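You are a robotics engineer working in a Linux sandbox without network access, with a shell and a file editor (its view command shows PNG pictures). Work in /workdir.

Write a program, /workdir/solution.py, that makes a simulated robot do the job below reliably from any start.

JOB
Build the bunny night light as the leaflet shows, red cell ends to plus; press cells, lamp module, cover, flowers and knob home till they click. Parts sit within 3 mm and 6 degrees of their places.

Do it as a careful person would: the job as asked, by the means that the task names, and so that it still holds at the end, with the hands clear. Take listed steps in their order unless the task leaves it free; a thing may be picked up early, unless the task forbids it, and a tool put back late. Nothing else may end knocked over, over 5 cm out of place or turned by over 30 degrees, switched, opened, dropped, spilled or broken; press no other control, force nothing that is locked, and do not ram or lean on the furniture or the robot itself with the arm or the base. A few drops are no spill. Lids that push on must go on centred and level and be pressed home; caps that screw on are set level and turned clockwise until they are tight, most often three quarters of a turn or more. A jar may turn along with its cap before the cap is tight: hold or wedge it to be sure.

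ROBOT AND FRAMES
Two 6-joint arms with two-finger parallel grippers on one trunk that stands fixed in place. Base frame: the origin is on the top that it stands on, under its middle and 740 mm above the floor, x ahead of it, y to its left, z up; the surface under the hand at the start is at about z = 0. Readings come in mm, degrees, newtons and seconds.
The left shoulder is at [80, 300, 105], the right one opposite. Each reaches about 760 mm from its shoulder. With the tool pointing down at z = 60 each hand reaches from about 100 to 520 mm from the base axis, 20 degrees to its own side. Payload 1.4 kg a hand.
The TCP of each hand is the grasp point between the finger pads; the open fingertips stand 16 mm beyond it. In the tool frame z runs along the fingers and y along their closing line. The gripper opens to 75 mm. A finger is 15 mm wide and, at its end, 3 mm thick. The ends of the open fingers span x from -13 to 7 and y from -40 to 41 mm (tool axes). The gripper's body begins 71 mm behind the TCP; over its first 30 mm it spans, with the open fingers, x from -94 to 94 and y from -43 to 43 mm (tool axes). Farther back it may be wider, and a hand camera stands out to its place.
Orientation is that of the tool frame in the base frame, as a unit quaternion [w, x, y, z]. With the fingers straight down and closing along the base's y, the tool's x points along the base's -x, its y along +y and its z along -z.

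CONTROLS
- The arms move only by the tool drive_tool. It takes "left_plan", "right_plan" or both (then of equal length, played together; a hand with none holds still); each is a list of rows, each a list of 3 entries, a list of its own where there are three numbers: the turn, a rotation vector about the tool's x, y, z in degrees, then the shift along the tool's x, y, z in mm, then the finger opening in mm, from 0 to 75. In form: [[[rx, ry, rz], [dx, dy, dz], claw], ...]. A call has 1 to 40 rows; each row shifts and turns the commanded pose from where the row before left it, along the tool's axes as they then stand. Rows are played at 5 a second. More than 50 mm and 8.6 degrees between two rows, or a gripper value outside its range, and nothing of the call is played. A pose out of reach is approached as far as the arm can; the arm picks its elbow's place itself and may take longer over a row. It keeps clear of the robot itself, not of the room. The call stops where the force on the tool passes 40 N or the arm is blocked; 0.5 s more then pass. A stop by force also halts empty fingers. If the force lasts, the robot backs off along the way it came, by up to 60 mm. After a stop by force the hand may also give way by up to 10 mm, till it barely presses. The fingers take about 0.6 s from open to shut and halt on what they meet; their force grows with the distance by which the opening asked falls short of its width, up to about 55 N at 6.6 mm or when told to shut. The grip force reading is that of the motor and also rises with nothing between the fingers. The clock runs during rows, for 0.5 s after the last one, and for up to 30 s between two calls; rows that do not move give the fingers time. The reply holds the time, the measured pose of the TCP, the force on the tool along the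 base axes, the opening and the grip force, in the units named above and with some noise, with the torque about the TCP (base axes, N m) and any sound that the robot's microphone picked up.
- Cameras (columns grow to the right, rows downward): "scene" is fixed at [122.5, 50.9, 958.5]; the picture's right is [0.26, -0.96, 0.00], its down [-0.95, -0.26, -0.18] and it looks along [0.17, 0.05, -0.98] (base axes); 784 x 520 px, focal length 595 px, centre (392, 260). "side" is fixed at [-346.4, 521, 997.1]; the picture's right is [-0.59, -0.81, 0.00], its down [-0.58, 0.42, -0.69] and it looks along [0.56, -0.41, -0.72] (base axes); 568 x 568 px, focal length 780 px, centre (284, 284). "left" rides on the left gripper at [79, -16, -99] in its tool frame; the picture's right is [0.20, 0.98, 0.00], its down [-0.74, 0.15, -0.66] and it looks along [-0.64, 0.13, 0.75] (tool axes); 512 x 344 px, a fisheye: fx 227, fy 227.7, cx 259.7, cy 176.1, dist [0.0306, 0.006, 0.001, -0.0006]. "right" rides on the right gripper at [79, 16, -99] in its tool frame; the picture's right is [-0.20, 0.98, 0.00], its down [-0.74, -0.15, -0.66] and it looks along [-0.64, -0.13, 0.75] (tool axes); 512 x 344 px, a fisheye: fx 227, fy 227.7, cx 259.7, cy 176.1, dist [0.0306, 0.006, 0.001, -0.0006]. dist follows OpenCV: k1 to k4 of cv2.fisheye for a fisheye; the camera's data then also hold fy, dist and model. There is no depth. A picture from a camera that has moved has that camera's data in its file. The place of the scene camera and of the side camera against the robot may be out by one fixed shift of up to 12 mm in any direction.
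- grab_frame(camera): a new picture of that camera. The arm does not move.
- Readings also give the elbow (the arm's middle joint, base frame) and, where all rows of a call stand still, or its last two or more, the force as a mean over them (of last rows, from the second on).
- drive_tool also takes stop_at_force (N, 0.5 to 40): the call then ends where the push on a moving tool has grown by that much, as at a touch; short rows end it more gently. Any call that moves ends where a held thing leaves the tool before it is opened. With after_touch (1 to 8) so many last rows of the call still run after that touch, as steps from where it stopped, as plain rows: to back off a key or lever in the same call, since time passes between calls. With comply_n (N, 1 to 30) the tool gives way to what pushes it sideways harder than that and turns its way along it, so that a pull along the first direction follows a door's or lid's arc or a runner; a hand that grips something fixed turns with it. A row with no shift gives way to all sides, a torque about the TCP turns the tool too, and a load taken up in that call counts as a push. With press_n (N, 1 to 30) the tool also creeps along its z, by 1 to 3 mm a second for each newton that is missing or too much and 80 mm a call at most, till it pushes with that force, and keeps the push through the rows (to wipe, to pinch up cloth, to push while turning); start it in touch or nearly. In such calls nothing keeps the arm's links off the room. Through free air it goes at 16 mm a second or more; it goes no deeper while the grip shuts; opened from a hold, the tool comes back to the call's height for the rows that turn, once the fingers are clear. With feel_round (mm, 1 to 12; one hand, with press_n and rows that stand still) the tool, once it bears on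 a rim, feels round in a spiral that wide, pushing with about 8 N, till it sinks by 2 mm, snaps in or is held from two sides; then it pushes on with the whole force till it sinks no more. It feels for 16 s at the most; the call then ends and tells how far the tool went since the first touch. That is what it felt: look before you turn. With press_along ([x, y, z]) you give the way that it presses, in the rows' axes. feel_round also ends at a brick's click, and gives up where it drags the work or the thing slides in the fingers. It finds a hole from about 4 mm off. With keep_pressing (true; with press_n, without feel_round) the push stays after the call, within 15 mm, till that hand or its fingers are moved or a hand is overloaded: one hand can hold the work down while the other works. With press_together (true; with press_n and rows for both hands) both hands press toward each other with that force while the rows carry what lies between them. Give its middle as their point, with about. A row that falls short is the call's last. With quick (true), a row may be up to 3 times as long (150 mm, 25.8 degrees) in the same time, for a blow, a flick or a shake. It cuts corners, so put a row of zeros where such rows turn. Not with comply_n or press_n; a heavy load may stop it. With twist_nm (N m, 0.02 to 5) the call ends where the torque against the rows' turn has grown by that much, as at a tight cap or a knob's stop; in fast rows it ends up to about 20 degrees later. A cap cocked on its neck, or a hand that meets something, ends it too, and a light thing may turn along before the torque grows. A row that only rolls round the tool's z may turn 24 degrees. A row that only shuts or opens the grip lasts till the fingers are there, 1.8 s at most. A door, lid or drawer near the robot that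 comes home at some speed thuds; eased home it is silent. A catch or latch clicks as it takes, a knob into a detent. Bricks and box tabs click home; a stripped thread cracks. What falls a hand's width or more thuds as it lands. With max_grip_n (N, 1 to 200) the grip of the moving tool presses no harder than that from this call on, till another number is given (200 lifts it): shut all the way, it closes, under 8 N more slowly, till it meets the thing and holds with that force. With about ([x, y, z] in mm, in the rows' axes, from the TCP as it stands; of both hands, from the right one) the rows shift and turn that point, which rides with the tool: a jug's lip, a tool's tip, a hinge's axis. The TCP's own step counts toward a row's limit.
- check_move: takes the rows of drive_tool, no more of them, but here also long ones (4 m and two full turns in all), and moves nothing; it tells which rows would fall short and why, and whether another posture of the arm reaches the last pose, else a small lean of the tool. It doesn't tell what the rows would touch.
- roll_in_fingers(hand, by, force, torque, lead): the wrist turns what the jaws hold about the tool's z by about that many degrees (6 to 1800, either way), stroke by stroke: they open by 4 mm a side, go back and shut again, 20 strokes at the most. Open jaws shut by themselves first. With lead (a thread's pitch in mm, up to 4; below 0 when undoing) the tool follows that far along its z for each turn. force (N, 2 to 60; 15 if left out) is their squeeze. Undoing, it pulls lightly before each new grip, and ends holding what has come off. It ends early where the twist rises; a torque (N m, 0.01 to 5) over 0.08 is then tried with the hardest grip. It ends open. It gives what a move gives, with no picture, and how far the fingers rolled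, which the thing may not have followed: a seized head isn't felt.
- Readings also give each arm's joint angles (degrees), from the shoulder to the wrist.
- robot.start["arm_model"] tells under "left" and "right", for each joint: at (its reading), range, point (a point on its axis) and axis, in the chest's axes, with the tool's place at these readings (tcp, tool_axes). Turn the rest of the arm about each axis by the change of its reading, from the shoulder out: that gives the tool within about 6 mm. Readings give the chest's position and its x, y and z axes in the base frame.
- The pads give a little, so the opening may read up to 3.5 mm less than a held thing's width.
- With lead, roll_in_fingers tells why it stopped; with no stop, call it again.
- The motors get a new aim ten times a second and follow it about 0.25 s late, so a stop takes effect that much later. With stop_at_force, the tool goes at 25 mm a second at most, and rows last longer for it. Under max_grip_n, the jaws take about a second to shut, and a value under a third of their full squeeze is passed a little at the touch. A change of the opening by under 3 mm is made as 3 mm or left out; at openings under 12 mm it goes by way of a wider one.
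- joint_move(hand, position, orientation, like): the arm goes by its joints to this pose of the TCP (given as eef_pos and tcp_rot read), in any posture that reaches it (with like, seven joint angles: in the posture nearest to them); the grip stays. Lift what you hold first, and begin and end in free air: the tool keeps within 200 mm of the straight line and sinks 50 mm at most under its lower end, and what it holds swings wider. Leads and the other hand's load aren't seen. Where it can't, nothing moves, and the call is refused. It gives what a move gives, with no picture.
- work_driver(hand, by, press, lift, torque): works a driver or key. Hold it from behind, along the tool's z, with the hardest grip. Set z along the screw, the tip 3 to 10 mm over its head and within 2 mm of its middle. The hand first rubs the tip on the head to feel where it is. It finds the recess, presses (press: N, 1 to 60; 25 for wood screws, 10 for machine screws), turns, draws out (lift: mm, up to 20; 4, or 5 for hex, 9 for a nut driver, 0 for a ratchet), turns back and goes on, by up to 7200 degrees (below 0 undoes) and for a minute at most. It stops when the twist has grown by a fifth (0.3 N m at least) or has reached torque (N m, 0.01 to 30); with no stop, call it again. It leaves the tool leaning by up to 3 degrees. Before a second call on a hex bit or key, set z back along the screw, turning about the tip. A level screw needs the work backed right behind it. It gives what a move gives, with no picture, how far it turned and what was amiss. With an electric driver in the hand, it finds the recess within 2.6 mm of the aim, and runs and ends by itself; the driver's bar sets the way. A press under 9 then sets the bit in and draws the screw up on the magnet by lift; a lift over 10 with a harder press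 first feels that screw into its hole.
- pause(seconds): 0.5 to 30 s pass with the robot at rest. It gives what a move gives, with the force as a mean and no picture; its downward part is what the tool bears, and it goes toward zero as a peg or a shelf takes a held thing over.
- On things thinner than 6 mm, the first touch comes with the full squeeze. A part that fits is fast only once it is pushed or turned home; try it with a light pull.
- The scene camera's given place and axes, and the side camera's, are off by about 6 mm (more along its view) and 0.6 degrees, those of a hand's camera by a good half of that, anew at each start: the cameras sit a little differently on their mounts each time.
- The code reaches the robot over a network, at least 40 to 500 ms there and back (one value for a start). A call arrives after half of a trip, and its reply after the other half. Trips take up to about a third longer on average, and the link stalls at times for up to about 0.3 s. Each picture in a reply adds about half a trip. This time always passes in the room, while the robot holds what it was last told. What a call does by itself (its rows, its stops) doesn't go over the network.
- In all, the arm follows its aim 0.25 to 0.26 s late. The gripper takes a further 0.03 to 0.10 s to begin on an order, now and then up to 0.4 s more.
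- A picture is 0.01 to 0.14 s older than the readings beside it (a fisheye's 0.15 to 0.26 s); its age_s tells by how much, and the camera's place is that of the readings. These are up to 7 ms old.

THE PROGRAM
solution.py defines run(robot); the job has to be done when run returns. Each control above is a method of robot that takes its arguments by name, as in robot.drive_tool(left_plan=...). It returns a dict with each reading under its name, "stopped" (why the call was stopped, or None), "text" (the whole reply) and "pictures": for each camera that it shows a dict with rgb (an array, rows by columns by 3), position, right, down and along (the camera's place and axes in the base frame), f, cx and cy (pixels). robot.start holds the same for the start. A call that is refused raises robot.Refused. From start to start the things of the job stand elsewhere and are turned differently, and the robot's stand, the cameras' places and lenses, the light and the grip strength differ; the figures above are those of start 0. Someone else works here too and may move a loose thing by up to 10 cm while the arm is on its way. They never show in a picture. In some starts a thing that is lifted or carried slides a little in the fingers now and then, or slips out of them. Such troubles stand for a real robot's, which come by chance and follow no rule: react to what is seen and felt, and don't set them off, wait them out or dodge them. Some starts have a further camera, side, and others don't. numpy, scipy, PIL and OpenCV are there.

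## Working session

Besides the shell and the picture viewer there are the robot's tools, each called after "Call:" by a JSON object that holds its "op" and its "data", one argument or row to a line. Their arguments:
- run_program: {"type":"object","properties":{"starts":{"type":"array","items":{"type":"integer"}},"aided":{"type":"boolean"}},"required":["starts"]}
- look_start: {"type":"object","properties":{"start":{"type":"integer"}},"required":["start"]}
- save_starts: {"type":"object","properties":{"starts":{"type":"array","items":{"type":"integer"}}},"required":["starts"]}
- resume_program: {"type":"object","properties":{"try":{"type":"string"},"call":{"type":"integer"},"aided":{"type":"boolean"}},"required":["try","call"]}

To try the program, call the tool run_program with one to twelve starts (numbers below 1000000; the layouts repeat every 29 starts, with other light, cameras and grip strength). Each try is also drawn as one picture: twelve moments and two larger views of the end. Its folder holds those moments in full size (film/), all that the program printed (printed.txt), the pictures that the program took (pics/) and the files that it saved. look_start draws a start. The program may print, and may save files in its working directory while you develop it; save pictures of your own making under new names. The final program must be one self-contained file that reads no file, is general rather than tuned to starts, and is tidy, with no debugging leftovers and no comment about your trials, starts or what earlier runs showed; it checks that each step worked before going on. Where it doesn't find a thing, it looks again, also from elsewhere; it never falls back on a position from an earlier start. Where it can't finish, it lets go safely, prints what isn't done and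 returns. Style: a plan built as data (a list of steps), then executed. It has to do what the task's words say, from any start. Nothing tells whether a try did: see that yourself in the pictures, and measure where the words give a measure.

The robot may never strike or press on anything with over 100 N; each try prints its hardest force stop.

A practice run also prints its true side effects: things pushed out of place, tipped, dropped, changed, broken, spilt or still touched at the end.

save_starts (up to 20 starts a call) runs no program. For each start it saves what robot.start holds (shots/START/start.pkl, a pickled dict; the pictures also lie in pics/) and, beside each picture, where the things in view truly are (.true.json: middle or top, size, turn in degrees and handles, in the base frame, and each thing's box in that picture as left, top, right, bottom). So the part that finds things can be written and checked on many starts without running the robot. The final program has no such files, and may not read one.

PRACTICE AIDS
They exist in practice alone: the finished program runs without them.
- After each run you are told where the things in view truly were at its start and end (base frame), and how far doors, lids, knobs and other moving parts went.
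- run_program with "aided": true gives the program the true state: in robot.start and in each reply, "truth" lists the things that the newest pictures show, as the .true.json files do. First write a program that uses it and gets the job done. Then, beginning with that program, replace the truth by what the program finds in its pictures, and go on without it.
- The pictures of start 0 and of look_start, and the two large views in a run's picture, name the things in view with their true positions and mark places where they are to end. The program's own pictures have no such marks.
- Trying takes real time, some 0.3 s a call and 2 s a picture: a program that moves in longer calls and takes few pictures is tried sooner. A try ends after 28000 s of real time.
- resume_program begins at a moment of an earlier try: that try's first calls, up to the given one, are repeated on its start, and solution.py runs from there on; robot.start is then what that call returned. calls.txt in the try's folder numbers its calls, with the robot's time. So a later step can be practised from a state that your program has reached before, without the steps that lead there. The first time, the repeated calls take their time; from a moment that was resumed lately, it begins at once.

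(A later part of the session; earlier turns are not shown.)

```bash
cd /workdir && cat src/d_chain.py src/e_arm.py src/f_bench.py
```

```text
# ----------------------------------------------------------------------------
# Kinematics, from the robot's own model of its arms.
# ----------------------------------------------------------------------------

JOINTS = [0, 1, 3, 4, 5, 6]  # the readings of the six joints that move
DOWN = turn(y=180)  # the tool with its fingers straight down


class Chain:
    """Forward and inverse kinematics of one arm; both take whole arrays of postures or poses."""

    def __init__(self, start, side):
        model, chest = start["arm_model"][side], np.array(start["chest position"])
        self.home, self.range = np.array(model["at"])[JOINTS], np.array(model["range"])[JOINTS]
        self.points, self.axes = np.array(model["point"])[JOINTS] + chest, unit(model["axis"])[JOINTS]
        self.skews = np.cross(np.eye(3), self.axes[:, None])
        u, _, vt = np.linalg.svd(np.array(model["tool_axes"]).T)
        self.tool = pose(np.array(model["tcp"]) + chest, u @ vt)

    def frames(self, q):
        """The tool's pose, a point on each joint's axis, and these axes."""
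        angles = np.radians(np.asarray(q, float) - self.home)[..., None, None]
        T, points, axes = np.eye(4), [], []
        for k, (point, axis, skew) in enumerate(zip(self.points, self.axes, self.skews)):
            R = np.eye(3) + np.sin(angles[..., k, :, :]) * skew + (1 - np.cos(angles[..., k, :, :])) * skew @ skew
            step = np.zeros(R.shape[:-2] + (4, 4))
            step[..., :3, :3], step[..., :3, 3], step[..., 3, 3] = R, point - R @ point, 1
            T = T @ step
            points.append(T[..., :3, :3] @ point + T[..., :3, 3])
            axes.append(T[..., :3, :3] @ axis)
        return T @ self.tool, np.stack(points, -2), np.stack(axes, -2)

    def forward(self, q):
        """The tool's pose, and its Jacobian (mm and degrees for each degree)."""
        T, points, axes = self.frames(q)
        J = np.concatenate([np.radians(np.cross(axes, T[..., None, :3, 3] - points)), axes], -1)
        return T, np.swapaxes(J, -1, -2)

    def roughly(self, T):
        """A first guess at the posture for a tool pose."""
        q = np.zeros(T.shape[:-2] + (6,)) + self.home
        wrist = T[..., :2, 3] - 100 * T[..., :2, 2] - self.points[0, :2]
        q[..., 0] = np.degrees(np.arctan2(wrist[..., 1], wrist[..., 0]))
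        q[..., 5] = wrap(q[..., 0] - np.degrees(np.arctan2(-T[..., 0, 1], T[..., 1, 1])))
        return q

    def inverse(self, T, q):
        """The posture near q for a tool pose; NaN where there is none."""
        weight = np.array([1, 1, 1, 3.5, 3.5, 3.5])
        for _ in range(24):
            now, J = self.forward(q)
            twist = np.cross(now[..., :3, :3], T[..., :3, :3], axis=-2).sum(-1) / 2
            error = np.concatenate([T[..., :3, 3] - now[..., :3, 3], np.degrees(twist)], -1) * weight
            if np.abs(error).max() < 0.003:
                break
            Jt = np.swapaxes(J, -1, -2) * weight
            step = np.linalg.solve(Jt @ np.swapaxes(Jt, -1, -2) + 0.01 * np.eye(6), Jt @ error[..., None])[..., 0]
            q = q + step / np.maximum(np.abs(step).max(-1, keepdims=True) / 20, 1)
        return np.where(np.abs(error).max(-1, keepdims=True) < 0.1, q, np.nan)

    def nearest(self, T, q, margin=3.0):
        """The posture near q, within the joints' ranges, that has the tool at T's place and leans least from T."""
        weight = np.array([1, 1, 1, 0.3, 0.3, 0.3])
        low, high = (self.range + (margin, -margin)).T
        q = np.clip(q, low, high)
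        for _ in range(25):
            now, J = self.forward(q)
            J, error = J * weight[:, None], gap(now, T) * weight
            for _ in range(3):
                step = np.linalg.solve(J.T @ J + 0.002 * np.eye(6), J.T @ error)
                J = J * ~(((q <= low) & (step < 0)) | ((q >= high) & (step > 0)))
            q = np.clip(q + step / max(np.abs(step).max() / 10, 1), low, high)
            if np.abs(step).max() < 0.002:
                break
        return q

    def margin(self, q):
        """How far the posture is from the nearest end of a joint."""
        return np.nan_to_num(np.minimum(q - self.range[:, 0], self.range[:, 1] - q).min(-1), nan=-180.0)


# ----------------------------------------------------------------------------
# Arms. Poses given to and by an arm are true ones; postures are as the motors read them.
# ----------------------------------------------------------------------------

class Setback(Exception):
    """A step did not work out this time."""


class Offsets:
    """Six numbers by which readings are off."""

    def __init__(self, belief, spread):
        self.value = np.zeros(6)
        belief.loosen(self, spread)

    def correct(self, d):
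        self.value = self.value + d


class Arm:
    SLACK = np.array([0.3, 0.85, -0.65, 0.5, 0.4, 0.4])  # degrees by which friction lets each joint lag
    SHAKE = np.outer([1.6, -1.45, 1.3, -1.15, 1.0, -0.85, 0.7, -0.5, 0.0], SLACK)  # a dying shake
    STIFFNESS = np.array([1.4, 1.4, 1.4, 0.175, 0.175, 0.175])  # N m for each degree of lag
    DRIFT = np.array([0.8, 0.8, 1.3, 0.25, 0.25, 0.2])  # the part of the tool's error that changes with the posture

    def __init__(self, robot, side, belief):
        self.robot, self.side, self.belief = robot, side, belief
        self.chain = Chain(robot.start, side)
        self.offsets = Offsets(belief, [0.4, 0.45, 0.3, 3.0, 1.8, 2.6])
        self.sag, self.drift = Offsets(belief, [1.5, 1.5, 1.2, 0.3, 0.35, 0.3]), Offsets(belief, self.DRIFT)
        self.sag.correct([0, 0, 0, 0, -0.8, 0])
        self.start_slopes = self.chain.forward(self.chain.home)[1] * np.c_[[1, 1, 1, 0, 0, 0]]
        self.q, self.clicks = self.chain.home, 0
        self.load, self.grip = None, None  # the thing that it holds, and that thing's pose in the tool's frame
        self.note(robot.start)
        self.aim, self.opening = self.read, self.width
        self.mount, self.calibrated = inv(self.read) @ View(robot.start["pictures"][side]).T, False

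    def hear(self, reply):
        self.clicks += any(sound in reply["text"] for sound in ("snap", "click"))

    def note(self, reply):
        """Take in the readings of a reply."""
        before = self.q
        self.read = pose(reply[self.side + "_eef_pos"], from_quaternion(reply[self.side + "_tcp_rot"]))
        self.q = self.chain.nearest(self.read, np.array(reply[self.side + "_joint angles"])[JOINTS], -5)
        self.width = reply[self.side + "_opening"]
        self.hear(reply)
        keep = np.exp(-(np.abs(self.q - before).max() + 0.3) / 40)
        self.drift.value = self.drift.value * keep
        self.belief.loosen(self.drift, self.DRIFT * np.sqrt(1 - keep ** 2), keep)

    @property
    def bias(self):
        """The tool's error beside the joints' offsets; the readings are zeroed in the starting posture."""
        return self.sag.value + self.drift.value - self.start_slopes @ self.offsets.value

    def pose_at(self, q):
        return nudge(self.chain.forward(q + self.offsets.value)[0], self.bias)

    @property
    def T(self):
        return self.pose_at(self.q)

    def exact(self, T, near=None):
        """The postures for these tool poses, whatever the joints' ranges."""
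        near = self.chain.roughly(T) if near is None else near
        return self.chain.inverse(nudge(T, -self.bias), near + self.offsets.value) - self.offsets.value

    def posture(self, T, near=None):
        """The posture that brings the tool to T, or as near to it as the joints allow."""
        q = self.exact(T, near)
        if self.chain.margin(q) < 3:
            q = self.chain.roughly(T) if near is None else near
            for _ in range(3):
                q = self.chain.nearest(nudge(self.chain.forward(q)[0], gap(self.pose_at(q), T)), q)
        return q

    def hull(self):
        """Rough solids of the whole arm."""
        T, joints, _ = self.chain.frames(self.q)
        cube = box((-42, 42), (-42, 42), (-42, 42))
        ends = [joints[0] * (1, 1, 0), *joints[1:4], apply(T, (0, 0, -110))]
        return [np.vstack([a + cube, b + cube]) for a, b in zip(ends, ends[1:])] + [
            apply(T, points) for points in (box((-94, 100), (-65, 65), (-70, -130)), box((-50, 6), (-60, 60), (16, -70)))]

    def view(self, picture=None):
        """A picture of the hand camera, with the fingers screened off."""
        if picture is None:
            reply = self.robot.grab_frame(camera=self.side)
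            self.hear(reply)
            picture = reply["pictures"][self.side]
        if not self.calibrated and not self.load:
            self.find_fingers(picture)
        view = View(picture)
        view.T = view.prior = self.T @ self.mount
        hand = [points for points, _ in finger_solids(self.width)] + [box((-70, 6), (-65, 65), (-45, -100))]
        view.screens = [(Shape([(points, None) for points in hand]), inv(self.mount))]
        T, J = self.chain.forward(self.q + self.offsets.value)
        to_lens = lever(T[:3, :3] @ self.mount[:3, 3])
        view.terms = {self.offsets: to_lens @ (J - self.start_slopes), self.sag: to_lens, self.drift: to_lens}
        self.belief.loosen(self.drift, [0.2, 0.2, 0.2, 0.08, 0.08, 0.08])
        return view

    def find_fingers(self, picture):
        """Work out from the empty fingers in a picture how the camera sits on the hand."""
        view, fingers = View(picture), Body(Shape(finger_solids(self.width), plain=True), DOWN)
        view.T = view.prior = DOWN @ self.mount
        spread = np.diag([4.5, 3.0, 4.5, 0.3, 0.3, 0.3]) ** 2
        view.T = nudge(view.T, -likeliest([Edges(view, fingers, [fingers])], spread, view.T[:3, 3]))
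        fit(view, [fingers], [fingers], [view], spread, (3, 2, 1.5))
        if fingers.seen > 0.5:
            self.mount, self.calibrated = inv(DOWN) @ view.T, True

    def drive(self, rows, **options):
        """Play rows; raises a Setback where they were cut short, or the load was lost."""
        reply = self.robot.drive_tool(**{self.side + "_plan": rows}, **options)
        self.note(reply)
        if reply["stopped"] or "out of reach" in reply["text"]:
            self.aim = self.read
        if self.load and not self.opening and ("left the tool" in reply["text"] or self.width < 5):
            name, self.load = self.load.name, None
            raise Setback("the %s slipped out of the fingers" % name)
        if self.aim is self.read:
            raise Setback("the %s arm fell short (%s)" % (self.side, reply["stopped"] or "out of reach"))

    def play(self, postures, step=40.0):
        """Command these postures, one after another, in rows of at most `step` mm."""
        poses, last = [self.aim], self.chain.nearest(self.aim, self.q, -5)
        for q in postures:
            d = gap(poses[-1], self.chain.forward(q)[0])
            n = int(max(norm(d[:3]) / step, norm(d[3:]) / 7)) + 1
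            poses += list(self.chain.forward(np.linspace(last, q, n + 1)[1:])[0])
            last = q
        for k in range(0, len(poses) - 1, 40):
            moves = [inv(a) @ b for a, b in zip(poses[k:k + 40], poses[k + 1:])]
            self.aim = poses[k + len(moves)]
            self.drive([[rotvec(D).tolist(), D[:3, 3].tolist(), float(self.opening)] for D in moves])

    def fingers(self, opening, **options):
        self.opening = opening
        self.drive([[[0, 0, 0], [0, 0, 0], float(opening)]] * 2, **options)

    def line(self, T, step=12.0):
        """Postures along the straight way from the tool's present pose to T."""
        start, way = self.T, [self.q]
        d = gap(start, T)
        n = int(max(norm(d[:3]) / step, norm(d[3:]) / 5)) + 1
        for k in range(n):
            way.append(self.posture(nudge(start, d * (k + 1) / n), way[-1]))
        return way[1:]

    def trembling(self, postures):
        """The same way with a tremble on it, which keeps friction from pulling the tool aside."""
        return [q + (-1) ** k * 1.1 * self.SLACK for k, q in enumerate(postures)]

    def settle(self, T, within, tries=3, way=None):
        """Come to rest at T in free air: a dying shake leaves each joint in the middle of its slack."""
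        way, q = self.line(T) if way is None else way, self.posture(T, self.q)
        for _ in range(tries):
            self.play(way + list(q + self.SHAKE))
            way, self.aim = [], nudge(self.aim, 0.5 * gap(self.aim, self.read))
            if norm(gap(self.pose_at(q), self.T)[:3] * (1, 1, 0.4)) < within:
                break

    def pushing(self, T, force):
        """The posture to command so that the soft joints, with the tool held at T, push down with this force."""
        q = self.posture(T, self.q)
        J = self.chain.forward(q + self.offsets.value)[1]
        return q - np.degrees(J[2]) * force / 1000 / self.STIFFNESS

    def lowest(self, T):
        """The height of the lowest point of the hand and its load, with the tool at T."""
        points = np.vstack([box((-5, 6), (-40, 40), (16,)), box((-94, 100), (-65, 65), (-71,))])
        if self.load:
            points = np.vstack([points, apply(self.grip, self.load.outer)])
        return apply(T, points)[:, 2].min()

    def raised(self, q, height):
        """The posture straight above q that has the hand and its load above this height."""
        for _ in range(2):
            T = self.pose_at(q)
            if self.lowest(T) < height - 1:
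                q = self.posture(shift(z=height - self.lowest(T)) @ T, q)
        return q


# ----------------------------------------------------------------------------
# Finding things: their look from above is swept over the picture of the table.
# ----------------------------------------------------------------------------

AREA = np.array([[-60.0, -560.0], [620.0, 560.0]])  # the corners of the part of the table that matters


class Thing(Body):
    def __init__(self, kind):
        super().__init__(None, np.eye(4))
        self.kind, self.name, self.solids = kind, kind.name, []
        self.add(kind.solids, np.eye(4))

    def add(self, solids, T):
        """Make these solids, at the pose T in its own frame, a part of the thing."""
        self.solids = self.solids + [(apply(T, points), colour) for points, colour in solids]
        self.shape = Shape(self.solids, self.kind.plain)
        self.outer = self.shape.points[ConvexHull(self.shape.points).vertices]
        self.middle = (self.outer.min(0) + self.outer.max(0)) / 2
        self.radius = np.linalg.norm(self.outer - self.middle, axis=1).max()

    def covers(self, places, margin=0.0):
        """Whether these places lie under the thing."""
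        sides = ConvexHull(apply(self.T, self.outer)[:, :2]).equations
        return (places[..., :2] @ sides[:, :2].T + sides[:, 2]).max(-1) < margin


def grown(mask, cells):
    disc = cv2.getStructuringElement(cv2.MORPH_ELLIPSE, (2 * cells + 1,) * 2)
    return cv2.dilate(mask.astype(np.uint8), disc) > 0


def grain(image):
    """How strongly an image changes at each place, and twice the direction in which it does, as a complex number."""
    slope = np.gradient(np.atleast_3d(image), axis=0) + 1j * np.gradient(np.atleast_3d(image), axis=1)
    return (slope ** 2).sum(-1)


def guesses(view, thing, rest, level, vacant, count):
    """The poses, each `rest` turned and shifted to a vacant place, that best show the thing's colours and outline."""
    radius = np.linalg.norm(apply(rest, thing.outer)[:, :2], axis=1).max()
    cell = float(np.clip(radius / 13, 1.5, 4))
    n = int(radius / cell) + 6
    heights, which = thing.shape.from_above(rest, np.dstack(np.mgrid[-n:n + 1, -n:n + 1] * cell))
    grid = np.dstack(np.mgrid[60:AREA[1, 0]:cell, AREA[0, 1]:AREA[1, 1]:cell])
    tones = cv2.GaussianBlur(view.tones, (0, 0), max(0.3, 0.3 * cell * view.f[0] / view.T[2, 3]))

    def at_height_of(mask):
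        pixels = view.project(np.dstack([grid, np.full(grid.shape[:2], level + np.median(heights[mask]))]))
        return sample(tones, pixels), view.shows(pixels) & (sample(view.screened, pixels / 4)[..., 0] < 0.5)

    def swept(image, kernel, yaw):
        kernel = cv2.warpAffine(np.float32(kernel), cv2.getRotationMatrix2D((n, n), yaw, 1), kernel.shape)
        return cv2.filter2D(np.float32(image), -1, kernel, borderType=cv2.BORDER_CONSTANT)

    layers = []
    for colour in sorted({solid[3] for solid in thing.shape.solids}):
        mask = np.isin(which, [k for k, solid in enumerate(thing.shape.solids) if solid[3] == colour])
        if mask.sum() >= 6:
            seen, shown = at_height_of(mask)
            around = grown(mask, 4) & ~grown(mask, 1)
            like = np.exp(-3 * unlike(seen, tone(np.array(colour, float)))) * shown
            layers.append((like, mask / mask.sum() - 0.5 * around / around.sum(), mask.sum() ** 0.25))
    seen, shown = at_height_of(grown(which < 0, 1) & (which >= 0))
    edges, rim = grain(seen) * shown, grain(cv2.GaussianBlur(np.float32(which >= 0), (0, 0), 0.8))
    edges, rim = edges / (np.abs(edges) + 0.04 ** 2), rim / np.abs(rim).sum()

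    period = thing.kind.period if tilt_of(rest) < 1 else 360
    yaws = np.linspace(0, period, int(period * np.radians(radius / cell) / 3) + 1, endpoint=False)
    scores = []
    for yaw in yaws:
        turned = rim * np.exp(2j * np.radians(yaw))
        outline = swept(edges.real, turned.real, yaw) + swept(edges.imag, turned.imag, yaw)
        colours = sum(w * np.log(np.maximum(swept(like, kernel, yaw), 0) + 0.03) for like, kernel, w in layers)
        scores.append(np.exp(colours / sum(w for _, _, w in layers)) * (np.maximum(outline, 0) + 0.1))
    scores, found = np.array(scores) * vacant(grid), []
    for _ in range(count):
        k, i, j = np.unravel_index(scores.argmax(), scores.shape)
        found.append((shift(*grid[i, j], level) @ turn(z=yaws[k]) @ rest, scores[k, i, j]))
        alike = np.abs(wrap(yaws - yaws[k], period or 360)) < 40
        scores[alike] *= np.linalg.norm(grid - grid[i, j], axis=-1) > 0.7 * radius
    return found


# ----------------------------------------------------------------------------
# The bench: where everything stands, kept up to date from the pictures.
# ----------------------------------------------------------------------------

SAME = np.eye(6)
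FLAT = np.array([3.0, 3.0, 0.15, 0.1, 0.1, 7.0])  # the doubt about a thing that has been spotted on level ground
ASKEW = np.array([4.0, 4.0, 3.0, 8.0, 8.0, 8.0])  # and about one that may lean


class Bench:
    def __init__(self, robot):
        self.robot, self.belief, self.standing = robot, Belief(), []
        self.arms = {side: Arm(robot, side, self.belief) for side in ("left", "right")}
        self.cameras = {name: Offsets(self.belief, [9, 9, 10, 0.5, 0.5, 0.5])
                        for name in ("scene", "side") if name in robot.start["pictures"]}
        for side, arm in self.arms.items():
            arm.find_fingers(robot.start["pictures"][side])

    def stand(self, thing, T, spread):
        """From now on the thing stands at T, give or take this spread."""
        thing.T = T
        self.belief.loosen(thing, spread, keep=0)
        if thing not in self.standing:
            self.standing.append(thing)

    def all(self, kind):
        return [thing for thing in self.standing if thing.kind is kind]

    def levels(self, places):
        """The height of the table or board at each place."""
        boards = self.all(MAT) + self.all(TRAY)
        return BOARD * np.any([board.covers(places) for board in boards] + [np.zeros(places.shape[:-1], bool)], 0)

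    def overview(self, camera):
        """Take a picture with a fixed camera, and update that camera and the things in view from it."""
        view = View(self.robot.grab_frame(camera=camera)["pictures"][camera])
        view.T = view.prior = nudge(view.T, self.cameras[camera].value)
        view.screens = [(Shape([(points, None) for points in arm.hull()]), inv(view.T)) for arm in self.arms.values()]
        view.terms = {self.cameras[camera]: SAME}
        self.register(view)
        return view

    def look(self, arm):
        """Take a picture with the hand's camera, and update the arm, its grip and the things in view from it."""
        view = arm.view()
        if arm.load:
            self.check_grip(arm, view)
            view.screens.append((Shape([(points, None) for points, _ in arm.load.solids]), inv(arm.mount) @ arm.grip))
        self.register(view)
        return view

    def check_grip(self, arm, view):
        """See whether the load has slid or turned between the pads."""
        part, axes, outcomes = arm.load, np.kron(np.eye(2), arm.T[:3, :3]), []
        part.prior = arm.T @ arm.grip
        from_pads = lever(part.prior[:3, :3] @ -np.array(part.kind.pinch, float)) @ axes
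        for spread, favour in (([0.5, 0.2, 0.4, 0.3, 0.5, 0.5], 1.15), ([3.0, 0.3, 3.0, 0.7, 6.0, 3.0], 1.0)):
            spread, part.T = from_pads @ np.diag(spread) ** 2 @ from_pads.T, part.prior
            edges = Edges(view, part, [part], view.spacing)
            if len(edges.points) >= 12:
                part.T = nudge(part.T, likeliest([edges], spread, part.T[:3, 3], 1000))
                fit(view, [part], [part], [part], spread, (2, 1.5, 1.5))
                outcomes += [(part.merit * favour, part.T)] * part.sighted
        if outcomes:
            T = max(outcomes, key=lambda outcome: outcome[0])[1]
            if np.linalg.norm(apply(T, part.outer) - apply(part.prior, part.outer), axis=1).mean() > 0.7:
                arm.grip = inv(arm.T) @ T

    def register(self, view):
        """Fit the camera and all that stands in its view to the picture, and learn from that."""
        for thing in self.standing:
            thing.prior, thing.seen, thing.edges = thing.T, 0.0, 0
            self.belief.loosen(thing, [0.1, 0.1, 0.01, 0.003, 0.003, 0.05])
        sets = [Edges(view, thing, self.standing, 2 * view.spacing) for thing in self.standing]
        sets = sorted((e for e in sets if len(e.points) >= 6), key=lambda e: -len(e.points))
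        if not sets:
            return
        shown, eye = [e.body for e in sets], view.T[:3, 3]
        spread = self.belief.spread(self.belief.link([view.terms] + [{thing: SAME} for thing in shown]))
        relative = np.c_[-SAME, lever(eye - shown[0].T[:3, 3])]
        doubt = 2 * relative @ spread[:12, :12] @ relative.T + np.diag([1.5, 1.5, 1.0, 0.2, 0.2, 0.2]) ** 2
        view.T = nudge(view.T, -likeliest(sets, doubt, eye, int(np.clip(25 * np.trace(doubt[:3, :3]), 500, 5000))))
        fit(view, self.standing, shown, [view] + shown, spread, (4, 3, 2))
        for thing in shown:
            if not thing.sighted:
                thing.T = thing.prior
        self.learn(view, [thing for thing in shown if thing.sighted])

    def learn(self, view, things):
        """Finish the fit of the camera and these things, and take it into the belief."""
        if not things:
            view.T = view.prior
            return
        link = self.belief.link([view.terms] + [{thing: SAME} for thing in things])
        information = fit(view, self.standing, things, [view] + things, self.belief.spread(link), (2, 1.5))
        change = np.concatenate([gap(x.prior, x.T) for x in [view] + things])
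        for thing in things:
            thing.T = thing.prior
        self.belief.learn(link, change, information)
        for x in [view] + self.standing:
            x.prior = x.T

    def footings(self, view, thing, T):
        """The ways in which a thing that was spotted at T may stand there, as (pose, spread, favour)."""
        if thing.kind in (MAT, TRAY):
            return [(T, FLAT, 1.0)]
        levels, sight = np.unique(self.levels(apply(T, thing.outer))), apply(T, thing.middle) - view.T[:3, 3]
        ways = [(level, FLAT if tilt_of(T) < 1 else ASKEW, 1.0) for level in levels]
        if len(levels) > 1:
            ways.append((levels.mean(), ASKEW, 0.93))
        low = apply(T, thing.outer)[:, 2].min()
        return [(pose(sight / sight[2] * (level - low)) @ T, spread, favour) for level, spread, favour in ways]

    def tryout(self, view, thing, T, spread):
        """Fit the thing, which is about at T, to the picture; gives the pose that the camera has in that fit."""
        bodies = [other for other in self.standing if other is not thing] + [thing]
        joint = np.zeros((12, 12))
        joint[:6, :6] = self.belief.spread(self.belief.link([view.terms]))
        about_middle = lever(T[:3, :3] @ -thing.middle)
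        joint[6:, 6:] = about_middle @ np.diag(spread) ** 2 @ about_middle.T
        thing.T, thing.prior, thing.seen, thing.edges = T, T, 0.0, 0
        edges = Edges(view, thing, bodies, view.spacing)
        if len(edges.points) >= 12:
            thing.T = nudge(T, likeliest([edges], joint[6:, 6:], T[:3, 3], 1500))
            fit(view, bodies, [thing], [view, thing], joint, (3, 2, 1.5))
        camera, view.T = view.T, view.prior
        return camera

    def find(self, thing, view, rests=(np.eye(4),)):
        """Search the whole picture for the thing, and stand it where it is; tells whether it was there."""
        board = thing.kind in (MAT, TRAY)
        others = [other for other in self.standing if other is not thing and (other.kind in (MAT, TRAY)) == board]
        spotted = [guess for rest in rests for guess in guesses(
            view, thing, rest, 0 if board else BOARD / 2,
            lambda grid: ~np.any([other.covers(grid, 4) for other in others] + [grid[..., 0] < 0], 0), 4)]
        spotted.sort(key=lambda guess: -guess[1])
        before, outcomes = thing.T, []
        for T, score in spotted[:5]:
            if score < max(0.03, 0.6 * spotted[0][1]) and outcomes or score < 0.02:
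                break
            for start, spread, favour in self.footings(view, thing, T):
                camera = self.tryout(view, thing, start, spread)
                if thing.sighted and thing.seen > 0.5:
                    outcomes.append((thing.merit * favour * score ** 0.3, start, spread, thing.T, camera))
        if not outcomes:
            thing.T, thing.seen = before, 0.0
            return False
        _, start, spread, T, view.T = max(outcomes, key=lambda outcome: outcome[0])
        self.stand(thing, start, spread * (8, 8, 1, 1, 1, 2))
        thing.prior, thing.T = start, T
        self.learn(view, [thing])
        return True
```

```bash
cd /workdir && cat dev/hook.py dev/e4.py dev/det1.py dev/u.py dev/lay.py; cat dev/lib.py | head -80
```

```text
import pickle,time
np.set_printoptions(precision=1,suppress=True,linewidth=170)
LOG={'views':[],'calls':[]}
class Spy:
    def __init__(s,robot):
        s.rb=robot;s.start=robot.start;s.Refused=robot.Refused;s.truth={};s.n=0;s.upd(robot.start);s.last=robot.start
    def upd(s,r):
        if r.get('truth'):
            s.now=r['truth']
            for n in {t['name'] for t in r['truth']}: s.truth[n]=[t for t in r['truth'] if t['name']==n]
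    def __getattr__(s,name):
        def f(**k):
            r=getattr(s.rb,name)(**k);s.upd(r);s.n+=1
            if name!='grab_frame':
                s.last=r
                ex=[l for l in r['text'].split('\n') if not l.startswith(('left_','right_','chest','t:')) and 'joints allow' not in l]
                if ex:print('  !!',s.n,[e[:200] for e in ex])
            else: s.pic=r['pictures'][k['camera']]
            return r
        return f
def keep(tag,bench,view,arm=None,**extra):
    LOG['views'].append(dict(tag=tag,n=bench.robot.n,pic=bench.robot.pic,T=view.T,things=[(t.name,t.T,t.seen,t.edges) for t in bench.standing],truth=getattr(bench.robot,'now',None),
       arm=arm and dict(side=arm.side,T=arm.T,q=arm.q,width=arm.width,mount=arm.mount,load=arm.load and arm.load.name,grip=arm.grip,off=arm.offsets.value,drift=arm.drift.value),**extra))
def dump(): pickle.dump(LOG,open('shots.pkl','wb'))
def tool(p,yaw=0,tilt=0): return pose(p)@turn(z=yaw)@turn(y=-tilt)@DOWN
NAMES={'night light base':('base',base_solids,0),'battery cell':('cell',cell_solids,9),'lamp module':('lamp',lamp_solids,9),'green lamp cover':('cover',cover_solids,9),'pink flower peg':('flower',flower_solids,9),'wooden dimmer knob':('knob',knob_solids,9),'hollow bunny shade':('bunny',bunny_solids,9),'yellow diffuser':('diffuser',diffuser_solids,9),
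 'night light cover board':('mat',lambda:[(slab(95,120,8,0,9),WOOD)],0),'night light fittings board':('tray',lambda:[(slab(100,110,8,0,9),WOOD)],0)}
def setup(robot):
    rb=Spy(robot);b=Bench(rb);b.t={}
    for t in robot.start['truth']:
        if t['name'] in NAMES:
            n,f,z=NAMES[t['name']];th=Thing(n,f(),n in('bunny','diffuser'));b.t.setdefault(n,[]).append(th);th.tname=t['name']
            b.stand(th,shift(*t['centre'][:2],z)@turn(z=t['yaw']),[1,1,.05,.02,.02,1])
    for h,a in b.arms.items():
        m=a.mount;ok=a.find_fingers(robot.start['pictures'][h]);print(h,'fingers',ok,gap(m,a.mount))
        rb.pic=robot.start['pictures'][h];look(b,a,'start',robot.start['pictures'][h])
    return b
def look(b,a,tag,pic=None,say=True):
    T=a.T;v=b.look(a,pic);keep(tag,b,v,a)
    if say:print(len(LOG['views'])-1,tag,'jump',gap(T,a.T),' '.join(f'{t.name}{t.seen:.2f}' for t in b.standing if t.edges>=12))
    return v
def tr(b,th,T=None):
    T=th.T if T is None else T
    x=min(b.robot.truth[th.tname],key=lambda t:norm(np.array(t['centre'][:2])-T[:2,3]));return x
def trs(b,th,T=None):
    x=tr(b,th,T);return f"{x['centre']} yaw {x['yaw']} tilt {x['tilt']} z {x['foot_top_z']}"
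def refresh(b,a,th,tag):
    v=look(b,a,tag);x=tr(b,th)
    if norm(np.array(x['centre'][:2])-th.T[:2,3])>8:
        print('MOVED',th.name,x['centre']);b.stand(th,shift(*x['centre'][:2],th.T[2,3])@turn(z=x['yaw']),[1,1,.05,.02,.02,1]);return True
def park(b,a):
    s=1 if a.side=='left' else -1
    a.play(a.route(a.chain.inverse(tool((60+120,s*(300+200),190),s*60,20)),130))
def plan(a,part,dst,z,yaws,syms,hover):
    opts=[(y,l,s) for y in yaws for l in range(0,41,5) for s in syms];C=a.chain
    G=np.array([shift(z=z)@turn(z=y)@turn(y=-l)@DOWN@shift(z=-16) for y,l,s in opts]);S=np.array([turn(z=s) for y,l,s in opts])
    m=np.min([C.margin(C.inverse(shift(z=dz)@X@G)-a.offsets.value) for X in(part.T,dst@S) for dz in(0,hover)],0)
    k=np.argmin([o[1]-min(mm,15)*.3+1000*(mm<5) for o,mm in zip(opts,m)]);print('plan',opts[k],m[k]);return G[k],S[k]
def held(b,a,v,spread):
    p=a.load;p.T=p.prior=a.T@a.grip
    fit(v,b.standing+[p],[p],[p],np.diag(spread)**2,(5,3,2,1.5));return inv(a.T)@p.T
def pick(b,a,part,G,width,up,force):
    while True:
        a.play(a.route(a.posture(shift(z=up+15)@part.T@G,a.chain.inverse(part.T@G)),85),opening=min(75,width+24))
        if not refresh(b,a,part,'over '+part.name):
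            a.settle(shift(z=up)@part.T@G,1.5)
            if not refresh(b,a,part,'above'):break
    a.settle(part.T@G,1);look(b,a,'at');print('  miss',gap(part.T@G,a.T))
    if norm(gap(part.T@G,a.T)[:3])>1.5:a.settle(part.T@G,1)
    a.fingers(0,max_grip_n=force);print('  width',a.width,a.reply[a.side+'_gripper_force'])
    b.belief.loosen(part,[1,1,.1,.3,.3,2]);T=part.T;look(b,a,'shut');print('  shifted',gap(T,part.T),trs(b,part))
    a.load,a.grip=part,inv(a.T)@part.T;b.standing.remove(part);print('  grip err',gap(inv(G),a.grip))
    a.move(shift(z=30)@a.T,6);v=look(b,a,'lifted');g=held(b,a,v,[1,1,1,2,2,2]);print('  slide',gap(a.grip,g),round(part.seen,2),part.edges,a.width,trs(b,part))

DN=np.array([0,0,-1.])
def seat(b,a,part,S,entry,clear,offs=(0,),dirn=(1,0),side=0,forces=(14,22,30),feel=False,up=35):
    base=b.t['base'][0];off=[np.eye(4)];at=lambda up:shift(z=up)@base.T@off[0]@S@inv(a.grip)
    while True:
        if side:
            T=at(clear+8);o=[pose(s*side*unit(T[:3,1]*(1,1,0)))@T for s in(-1,1)];T=min(o,key=lambda X:norm(X[:2,3]-a.chain.points[0,:2]))
            a.play(a.route(a.posture(T,a.chain.inverse(at(0))),80))
            if refresh(b,a,base,'side'):continue
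            a.settle(T,2,1)
            if not refresh(b,a,base,'side2'):break
        else:
            a.play(a.route(a.posture(at(clear+20),a.chain.inverse(at(0))),95))
            if not refresh(b,a,base,'over base'):break
    err=lambda:gap(base.T@S,a.T@a.grip)
    def rel(tag):
        x=tr(b,part,base.T@S);y=tr(b,base);print('   ',tag,'est',(apply(inv(base.T@S),(a.T@a.grip)[:3,3])),'ang',err()[3:],'F',a.reply[a.side+'_force'],'| true',x['centre'],x['tilt'],x['foot_top_z'],'base',y['centre'][:2],y['yaw'])
    a.settle(at(clear),.6);v=look(b,a,'hover');g=held(b,a,v,[1,1,1,2,2,2]);print('  slide',gap(a.grip,g),round(part.seen,2),part.edges);rel('hover')
    c0=a.clicks
    for o in offs:
        off[0]=shift(o*dirn[0],o*dirn[1]);print('  offset',o)
        if clear-entry>8 and o==offs[0]:
            a.settle(at(clear),.6)
            a.play([a.posture(at(z))+(-1)**i*1.1*a.SLACK for i,z in enumerate(np.arange(clear-3,entry+3,-3.))])
        a.settle(at(entry+3.5),.5,2,way=[a.posture(at(entry+3.5))])
        a.play(list(a.pushing(a.posture(at(entry)),2.5*DN)+a.SHAKE[:,None]*a.SLACK));look(b,a,'land',say=False);rel('land')
        if feel:
            aim=a.aim;a.note(b.robot.drive_tool(**{a.side+'_plan':[[[0,0,0],[0,0,0],0]]*3},press_n=25,feel_round=4,press_along=(a.T[:3,:3].T@DN).tolist()));look(b,a,'felt',say=False);rel('felt')
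            T=a.read;a.note(b.robot.joint_move(hand=a.side,position=T[:3,3].tolist(),orientation=a.reply[a.side+'_tcp_rot']));a.aim=T;look(b,a,'jm',say=False);rel('jm')
        else:
          lo=2.5
          for F in forces:
            Fs=np.linspace(lo,F,9 if lo<3 else 4)[1:];lo=F
            ps=[a.pushing(a.posture(at(entry*max(0,1-f/14))),f*DN) for f in Fs]
            a.play([p+(-1)**i*1.1*a.SLACK for i,p in enumerate(ps)]+ps[-1:]*2,step=10);rel(f'F{F}')
            if a.clicks>c0:break
        if a.clicks>c0 or forces[0]<5:break
        a.play([a.q,a.q],step=8)
    look(b,a,'pressed');rel('end');print('  RESULT',part.name,o,a.clicks>c0)
    a.play([a.q,a.q],step=8);a.fingers(a.width+8);a.load=None;a.move(shift(z=up)@a.T,6);base.add(part.solids,S);look(b,a,'left');print('  ',trs(b,part,base.T@S),'| base',trs(b,base))
def do(b,a,n,**k):
    t=b.t;base=t['base'][0];c=t[n][0]
    S,z,yaws,syms,hov,w,up,F,entry,clear=dict(lamp=(shift(z=PLATE+10),14,range(0,360,15),(0,180),25,16,28,200,7,12),
      cover=(shift(z=PLATE),34,range(0,360,15),(0,),55,40,22,200,7,56),
      flower=(shift(*FLOWER_HOLES[1],PLATE+DECK),9,range(0,360,60),range(0,360,60),25,21,22,200,6,11),
      knob=(shift(*SHAFT,PLATE+DECK+1),5,range(0,360,15),(90,270),25,22,22,200,11,16),
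      diffuser=(shift(z=PLATE+DECK),20,range(0,360,15),range(0,360,30),25,26,24,12,0,24))[n]
    G,sym=plan(a,c,base.T@S,z,yaws,syms,hov);pick(b,a,c,G,w,up,F);seat(b,a,c,S@sym,entry,clear,side=100*(n=='cover'),**k)
def bunny(b):
    L,R=b.arms['left'],b.arms['right'];c=b.t['bunny'][0];base=b.t['base'][0];B=c.T.copy();P=apply(B,(0,0,40));n=0
    b.standing.remove(c)
    for az,el,d in[(-100,55,150),(-60,45,140),(-60,70,130),(-20,45,150),(20,45,140),(20,65,130),(60,40,140),(100,40,140),(100,65,130),(140,50,130),(180,60,130),(-140,55,130)]:
        e=P+d*np.array([np.cos(np.radians(el))*np.cos(np.radians(az)),np.cos(np.radians(el))*np.sin(np.radians(az)),np.sin(np.radians(el))]);best=None
        for yaw in range(0,360,15):
            for lean in range(-40,70,10):
                T=tool((0,0,0),yaw,lean);T[:3,3]=e-T[:3,:3]@L.mount[:3,3];C=T@L.mount;u=C[:3,:3].T@unit(P-e)
                pts=apply(T,np.vstack([p for p,_ in finger_solids(75)]+[box((-70,94),(-45,45),(-71,-110))]))
                if u[2]<.8 or u[1]>.3 or pts[:,2].min()<100:continue
                q=L.chain.inverse(T)
                if L.chain.margin(q)>6 and(best is None or u[2]>best[0]):best=(u[2],q)
        if best is None:print('no view',az,el);continue
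        L.play(L.route(best[1],110)+[best[1]]*2);look(b,L,f'bun{az}')
    b.stand(c,B,[1,1,.1,.1,.1,1])
def bunny2(b):
    L,R=b.arms['left'],b.arms['right'];c=b.t['bunny'][0];base=b.t['base'][0];C=L.chain
    S=shift(-10,-1,PLATE+45.5);opts=[(y,l) for y in(0,180) for l in range(-10,41,5)]
    G=np.array([shift(10,1,18)@turn(z=y)@turn(y=-l)@DOWN@shift(z=-10) for y,l in opts])
    m=np.min([C.margin(C.inverse(shift(z=dz)@X@G)-L.offsets.value) for X in(c.T,base.T@S) for dz in(0,30)],0);print(m)
    k=np.argmin([abs(o[1])-min(mm,15)*.3+1000*(mm<4) for o,mm in zip(opts,m)]);print(opts[k])
    pick(b,L,c,G[k],46,66,15)
    q0=L.q.copy();L.play(L.route(L.chain.inverse(tool((330,150,190),-60,25)),110));q=L.q.copy();q[3]=-60;q[5]=0
    L.play([q,q]);print('show',L.T[:3,3],L.T[:3,2],L.width);look(b,L,'showL')
    Bn=L.T@L.grip;P=apply(Bn,(10,0,0))
    for dirn,d in((-Bn[:3,2],170),(unit(-Bn[:3,2]+Bn[:3,1]*.7),190),(unit(-Bn[:3,2]-Bn[:3,1]*.7),190)):
        e=P+d*dirn;best=None
        for yaw in range(0,360,15):
            for lean in range(-40,110,10):
                T=tool((0,0,0),yaw,lean);T[:3,3]=e-T[:3,:3]@R.mount[:3,3];Cm=T@R.mount;u=Cm[:3,:3].T@unit(P-e)
                pts=apply(T,np.vstack([p for p,_ in finger_solids(75)]+[box((-70,94),(-45,45),(-71,-110))]))
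                if u[2]<.75 or u[1]>.3 or pts[:,2].min()<90 or pts[:,0].max()>520:continue
                q=R.chain.inverse(T)
                if R.chain.margin(q)>6 and(best is None or u[2]>best[0]):best=(u[2],q)
        if best is None:print('no under view',e);continue
        R.play(R.route(best[1],100)+[best[1]]*2);v=R.view();keep('under',b,v,R,bunny=Bn)
    for cam in('scene','side'):b.robot.grab_frame(camera=cam)
    park(b,R);L.play([L.chain.inverse(tool((330,150,190),-60,25))])
    seat(b,L,c,S,0,32,forces=(3,),up=70)
def run(robot):
    b=setup(robot);L,R=b.arms['left'],b.arms['right'];y=b.t['mat'][0].T[1,3];O=(2.4,1.8,1.3,.8,0,0,0)
    try:
        if abs(y-245)<1.6:
            park(b,R);bunny(b);do(b,L,'cover');park(b,L);do(b,R,'diffuser',forces=(3,));park(b,R);bunny2(b);park(b,L)
        elif abs(y-300)<2:
            park(b,L);do(b,R,'lamp',offs=O);park(b,R);do(b,L,'cover',offs=(4,3,2,1,0,0));park(b,L);do(b,R,'flower',offs=O)
        elif abs(y-248)<1.6:
            park(b,L);do(b,R,'lamp',offs=O,dirn=(0,1));park(b,R);do(b,L,'cover',offs=(4,3,2,1,0,0),dirn=(0,1));park(b,L);do(b,R,'knob',offs=O,dirn=(0,1))
        else:
            park(b,L);do(b,R,'lamp',offs=(2.5,2,0),feel=True);park(b,R);do(b,L,'cover',offs=(3,0),feel=True);park(b,L);do(b,R,'knob',offs=(2.5,2,0),feel=True)
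    finally: dump()
from lay import *
K={'fittingsboard':TRAY,'coverboard':MAT,'base':BASE,'cover':COVER,'cell':CELL,'module':LAMP,'peg':FLOWER,'diffuser':DIFFUSER,'knob':KNOB,'shade':BUNNY}
class Fake:
    def __init__(s,st):s.start=st
    def grab_frame(s,camera):return dict(pictures=s.start['pictures'],text='')
GT=pickle.load(open('scn.pkl','rb'))
for n in map(int,sys.argv[1:]) if sys.argv[1:] else range(29):
    st=pickle.load(open(f'../shots/{n}/start.pkl','rb'));t=truth(n);b=Bench(Fake(st));t0=time.time();v=b.overview('scene');s=f'{n:2d}';found=[]
    for k,kind in K.items():
        for x in t[k]:
            th=Thing(kind);found.append((k,th,b.find(th,v),th.seen))
    off=np.array(t['fittingsboard'][0]['centre'][:2])-found[0][1].T[:2,3];Rz=wrap(t['fittingsboard'][0]['yaw']-yaw_of(found[0][1].T),180)
    for k,th,ok,seen in found:
        if not ok:s+=f' {k[:4]}:NONE';continue
        c=apply(th.T,th.middle*(0,0,1))[:2]+off;x=min(t[k],key=lambda x:norm(c-x['centre'][:2]));e=norm(c-x['centre'][:2]);y=wrap(yaw_of(th.T)-x['yaw'],th.kind.period) if th.kind.period else 0
        if e>7 or abs(y)>5 or abs(tilt_of(th.T)-x['tilt'])>3 or seen<.6:s+=f" {k[:4]}:e{e:.0f} y{y:.0f} t{tilt_of(th.T):.0f}/{x['tilt']} s{seen:.2f}"
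    print(s,f'({time.time()-t0:.0f}s)',flush=True)
import numpy as np,cv2,json,sys
from PIL import Image
def ld(p): return np.array(Image.open(p).convert('RGB'))
def up(im,k): return cv2.resize(im,None,fx=k,fy=k,interpolation=cv2.INTER_CUBIC)
def sv(im,p='/workdir/dev/v.png'): Image.fromarray(im).save(p)
def grid(ims,c):
    h=max(i.shape[0] for i in ims);w=max(i.shape[1] for i in ims)
    r=(len(ims)+c-1)//c
    o=np.zeros((r*h,c*w,3),np.uint8)
    for k,i in enumerate(ims): o[k//c*h:k//c*h+i.shape[0],k%c*w:k%c*w+i.shape[1]]=i
    return o
COL=[(220,0,0),(0,140,0),(0,0,230),(200,120,0),(150,0,150),(0,150,150)]
def plot(series,title='',w=260,h=220,line=False):
    im=np.full((h,w,3),255,'u1');X=np.concatenate([np.array(s[0],float) for s in series]);Y=np.concatenate([np.array(s[1],float) for s in series])
    def f(a,n):
        lo,hi=a.min(),a.max()+1e-9;return lambda v:(v-lo)/(hi-lo)*(n-40)+28,lo,hi
    fx,x0,x1=f(X,w);fy,y0,y1=f(Y,h)
    for lo,hi,isx in((x0,x1,1),(y0,y1,0)):
        st=10**np.floor(np.log10((hi-lo)/2.5));st*=1 if (hi-lo)/st<7 else 2 if (hi-lo)/st<14 else 5
        for v in np.arange(np.ceil(lo/st)*st,hi,st):
            if isx:cv2.line(im,(int(fx(v)),0),(int(fx(v)),h),(225,)*3);cv2.putText(im,'%g'%round(v,4),(int(fx(v))-8,h-4),0,.35,(0,0,0))
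            else:cv2.line(im,(0,h-int(fy(v))),(w,h-int(fy(v))),(225,)*3);cv2.putText(im,'%g'%round(v,4),(0,h-int(fy(v))+3),0,.35,(0,0,0))
    for k,(x,y) in enumerate(series):
        p=[(int(fx(a)),h-int(fy(b))) for a,b in zip(x,y)]
        for i,a in enumerate(p):
            cv2.circle(im,a,2,COL[k%6],-1)
            if line and i:cv2.line(im,p[i-1],a,COL[k%6])
    cv2.putText(im,title,(40,11),0,.4,(0,0,0));return im
from lib import *
def truth(n):
    out={}
    for cam in('scene','side','left','right'):
        try:t=json.load(open(f'/workdir/shots/{n}/pics/000_{cam}.true.json'))
        except FileNotFoundError:continue
        for x in (t['things'] if isinstance(t,dict) else t):out[x['name'],tuple(x['centre'])]=x
    o={}
    for (k,c),x in out.items():o.setdefault(k.split()[-1] if 'board' not in k else k.split()[-2]+'board',[]).append(x)
    return o
def TT(x,z=None):return shift(*x['centre'][:2],x['foot_top_z'][0] if z is None else z)@turn(z=x['yaw'])
if __name__=='__main__':
  for n in range(29):
    t=truth(n);st=pickle.load(open(f'../shots/{n}/start.pkl','rb'));C={h:Chain(st,h) for h in('left','right')}
    B=TT(t['base'][0],0)
    def best(src,dst,z,yaws,syms,hs=('right',),hover=25):
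        res=[]
        for h in hs:
            opts=[(y,l,s) for y in yaws for l in range(-10,41,5) for s in syms]
            G=np.array([shift(z=z)@turn(z=y)@turn(y=-l)@DOWN@shift(z=-8) for y,l,s in opts]);S=np.array([dst@turn(z=s) for y,l,s in opts])
            m=np.min([C[h].margin(C[h].inverse(shift(z=dz)@X@G)) for X in(src,S) for dz in(0,hover)],0)
            ok=[(abs(o[1]),o[1]) for o,mm in zip(opts,m) if mm>5]
            res.append(f'{min(ok)[1]:3d}' if ok else '  X')
        return '/'.join(res)
    s=f"{n:2d} B{np.round(B[:2,3])} {yaw_of(B):5.0f} "
    s+='cell '+' '.join(best(TT(c),B@shift(0,y,15),10,(0,180),(0,)) for c in t['cell'][:1] for y in HOLDERS)
    s+=' lamp '+best(TT(t['module'][0],9),B@shift(z=24),22,range(0,360,15),(0,180))
    s+=' flo '+' '.join(best(TT(t['peg'][0],9),B@shift(x,y,46),17,range(0,360,60),range(0,360,60)) for x,y in FLOWER_HOLES)
    s+=' knob '+best(TT(t['knob'][0],9),B@shift(*SHAFT,47),13,range(0,360,15),(0,))+best(TT(t['knob'][0],9),B@shift(*SHAFT,47),13,range(0,360,15),range(0,360,30))
    s+=' dif '+best(TT(t['diffuser'][0],9),B@shift(z=50),28,range(0,360,15),range(0,360,30))
    if 'cover' in t:s+=' cover '+best(TT(t['cover'][0]),B@shift(z=14),42,range(0,360,15),(0,),('left','right'),55)
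    if 'shade' in t:s+=' bunny '+best(TT(t['shade'][0]),B@shift(z=46),30,(0,180),(0,),('left','right'),50)
    print(s)
import sys,glob,pickle,json,time
from u import *
for _f in sorted(glob.glob('/workdir/src/*.py')): exec(compile(open(_f).read(),_f,'exec'))
np.set_printoptions(precision=2,suppress=True,linewidth=170)
def mfit(views, bodies, reach=(8, 5, 3, 2, 1.5), targets=None):
    """Move the bodies and cameras that have some give until the edges of the targets lie on the pictures."""
    targets = bodies if targets is None else targets
    free = [x for x in list(views) + list(targets) if x.give is not None]
    nudges = np.eye(6) * 0.02
    sets = []
    for k, width in enumerate(reach):
        if k % 2 == 0 or k == len(reach) - 1:
            sets = [Edges(v, b, bodies, 3.0 if v.dist is not None else 2.0) for v in views for b in targets]
            sets = [e for e in sets if len(e.points)]
        slopes = []
        for e in sets:
            e.match(width)
            error, J = e.error(), np.zeros((len(e.points), 6 * len(free)))
            for x, moved in ((e.body, lambda T: e.error(T)), (e.view, lambda T: e.error(camera=T))):
                if x in free:
                    J[:, 6 * free.index(x):][:, :6] = np.array([moved(nudge(x.T, d)) - error for d in nudges]).T / 0.02
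            slopes.append(J)
        for scale in (0.7, 0.4, 0.25) if free else ():
            stiff = np.concatenate([x.give for x in free]) ** -2
            H, g = np.diag(stiff), stiff * np.concatenate([gap(x.prior, x.T) for x in free])
            for e, J in zip(sets, slopes):
                error = e.error()
                weight = e.weight / (1 + (error / (scale * width)) ** 2) ** 2 / max(0.5, 0.25 * width) ** 2
                H, g = H + (J.T * weight) @ J, g + J.T @ (weight * error)
            for x, d in zip(free, np.linalg.solve(H, -g).reshape(-1, 6)):
                x.T = nudge(x.T, d)
    for body in targets:
        good = [(e.weight > 0.08) & (np.abs(e.error()) < 1.0) for e in sets if e.body is body]
        body.edges = sum(map(len, good))
        body.seen = sum(g.sum() for g in good) / max(body.edges, 1)
    return sets


_B=Body;_V=View
class Body(_B):
    def __init__(s,shape,T,give=None): _B.__init__(s,shape,T);s.give=None if give is None else np.array(give,float)
class View(_V):
    def __init__(s,pic,give=None): _V.__init__(s,pic);s.give=None if give is None else np.array(give,float)
def shots(run): return pickle.load(open(glob.glob(f'/workdir/runs/{run}*')[0]+'/shots.pkl','rb'))
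def overlay(v,bodies,k=3,crop=None,sets=None,flip=True,pad=12,targets=None):
    im=up(np.clip(v.rgb,0,255).astype('u1'),k)
    allp=[]
    for b in (targets or bodies):
        e=Edges(v,b,bodies,1.5)
        if not len(e.points): continue
        e.match(1.5)
        for p,w,er in zip(e.pixels(),e.weight,e.error()):
            q=tuple(np.round((p+.5)*k-.5).astype(int)); cv2.circle(im,q,0 if k<4 else 1,(0,255,255) if (w>.08 and abs(er)<1) else (255,0,255),-1)
        allp.append(e.pixels())
    if crop is None and allp:
        a=np.vstack(allp);lo=np.maximum(a.min(0)-pad,0).astype(int);hi=(a.max(0)+pad).astype(int);crop=(lo[0],lo[1],hi[0],hi[1])
    if crop: im=im[crop[1]*k:crop[3]*k,crop[0]*k:crop[2]*k]
    return np.ascontiguousarray(im[::-1,::-1]) if flip and v.dist is not None else im
def rectify(v,T,z,hx,hy,res=.25):
    g=np.mgrid[hy:-hy:-res,-hx:hx:res]
    return np.clip(sample(v.rgb,v.project(apply(T,np.stack([g[1],g[0],g[0]*0+z],-1))),cv2.INTER_CUBIC),0,255).astype('u1')
def gridlines(im,hx,hy,res,step=10):
    im=im.copy();ov=im.copy()
    for x in np.arange(-(hx//step)*step,hx,step):
        cv2.line(ov,(int((x+hx)/res),0),(int((x+hx)/res),im.shape[0]),(0,255,255));cv2.putText(im,str(int(x)),(int((x+hx)/res),12),0,.4,(255,255,0));cv2.putText(ov,str(int(x)),(int((x+hx)/res),12),0,.4,(255,255,0))
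    for y in np.arange(-(hy//step)*step,hy,step):
        cv2.line(ov,(0,int((hy-y)/res)),(im.shape[1],int((hy-y)/res)),(0,255,255));cv2.putText(im,str(int(y)),(0,int((hy-y)/res)),0,.4,(255,255,0));cv2.putText(ov,str(int(y)),(0,int((hy-y)/res)),0,.4,(255,255,0))
    return cv2.addWeighted(im,.7,ov,.3,0)
def paramfit(make,P,free,groups,iters=4,reach=2,prior=3.0,verbose=True,plain=False):
    """groups: list of (views,[(key,body)],extra bodies). make(P)-> dict key->list of solids. Joint fit of params and poses."""
    for it in range(iters):
        sol=make(P);shp={k:Shape(s,plain) for k,s in sol.items()}
        pert={}
        for n in free:
            Q=dict(P);Q[n]+=.05;pert[n]=make(Q)
        H=np.eye(len(free))/prior**2;g=np.zeros(len(free));tot=[]
        for views,kb,extra in groups:
            for k,b in kb:b.shape=shp[k]
            bodies=[b for k,b in kb]
            sets=mfit(views,bodies+extra,(reach*1.5,reach,reach),targets=bodies)
```

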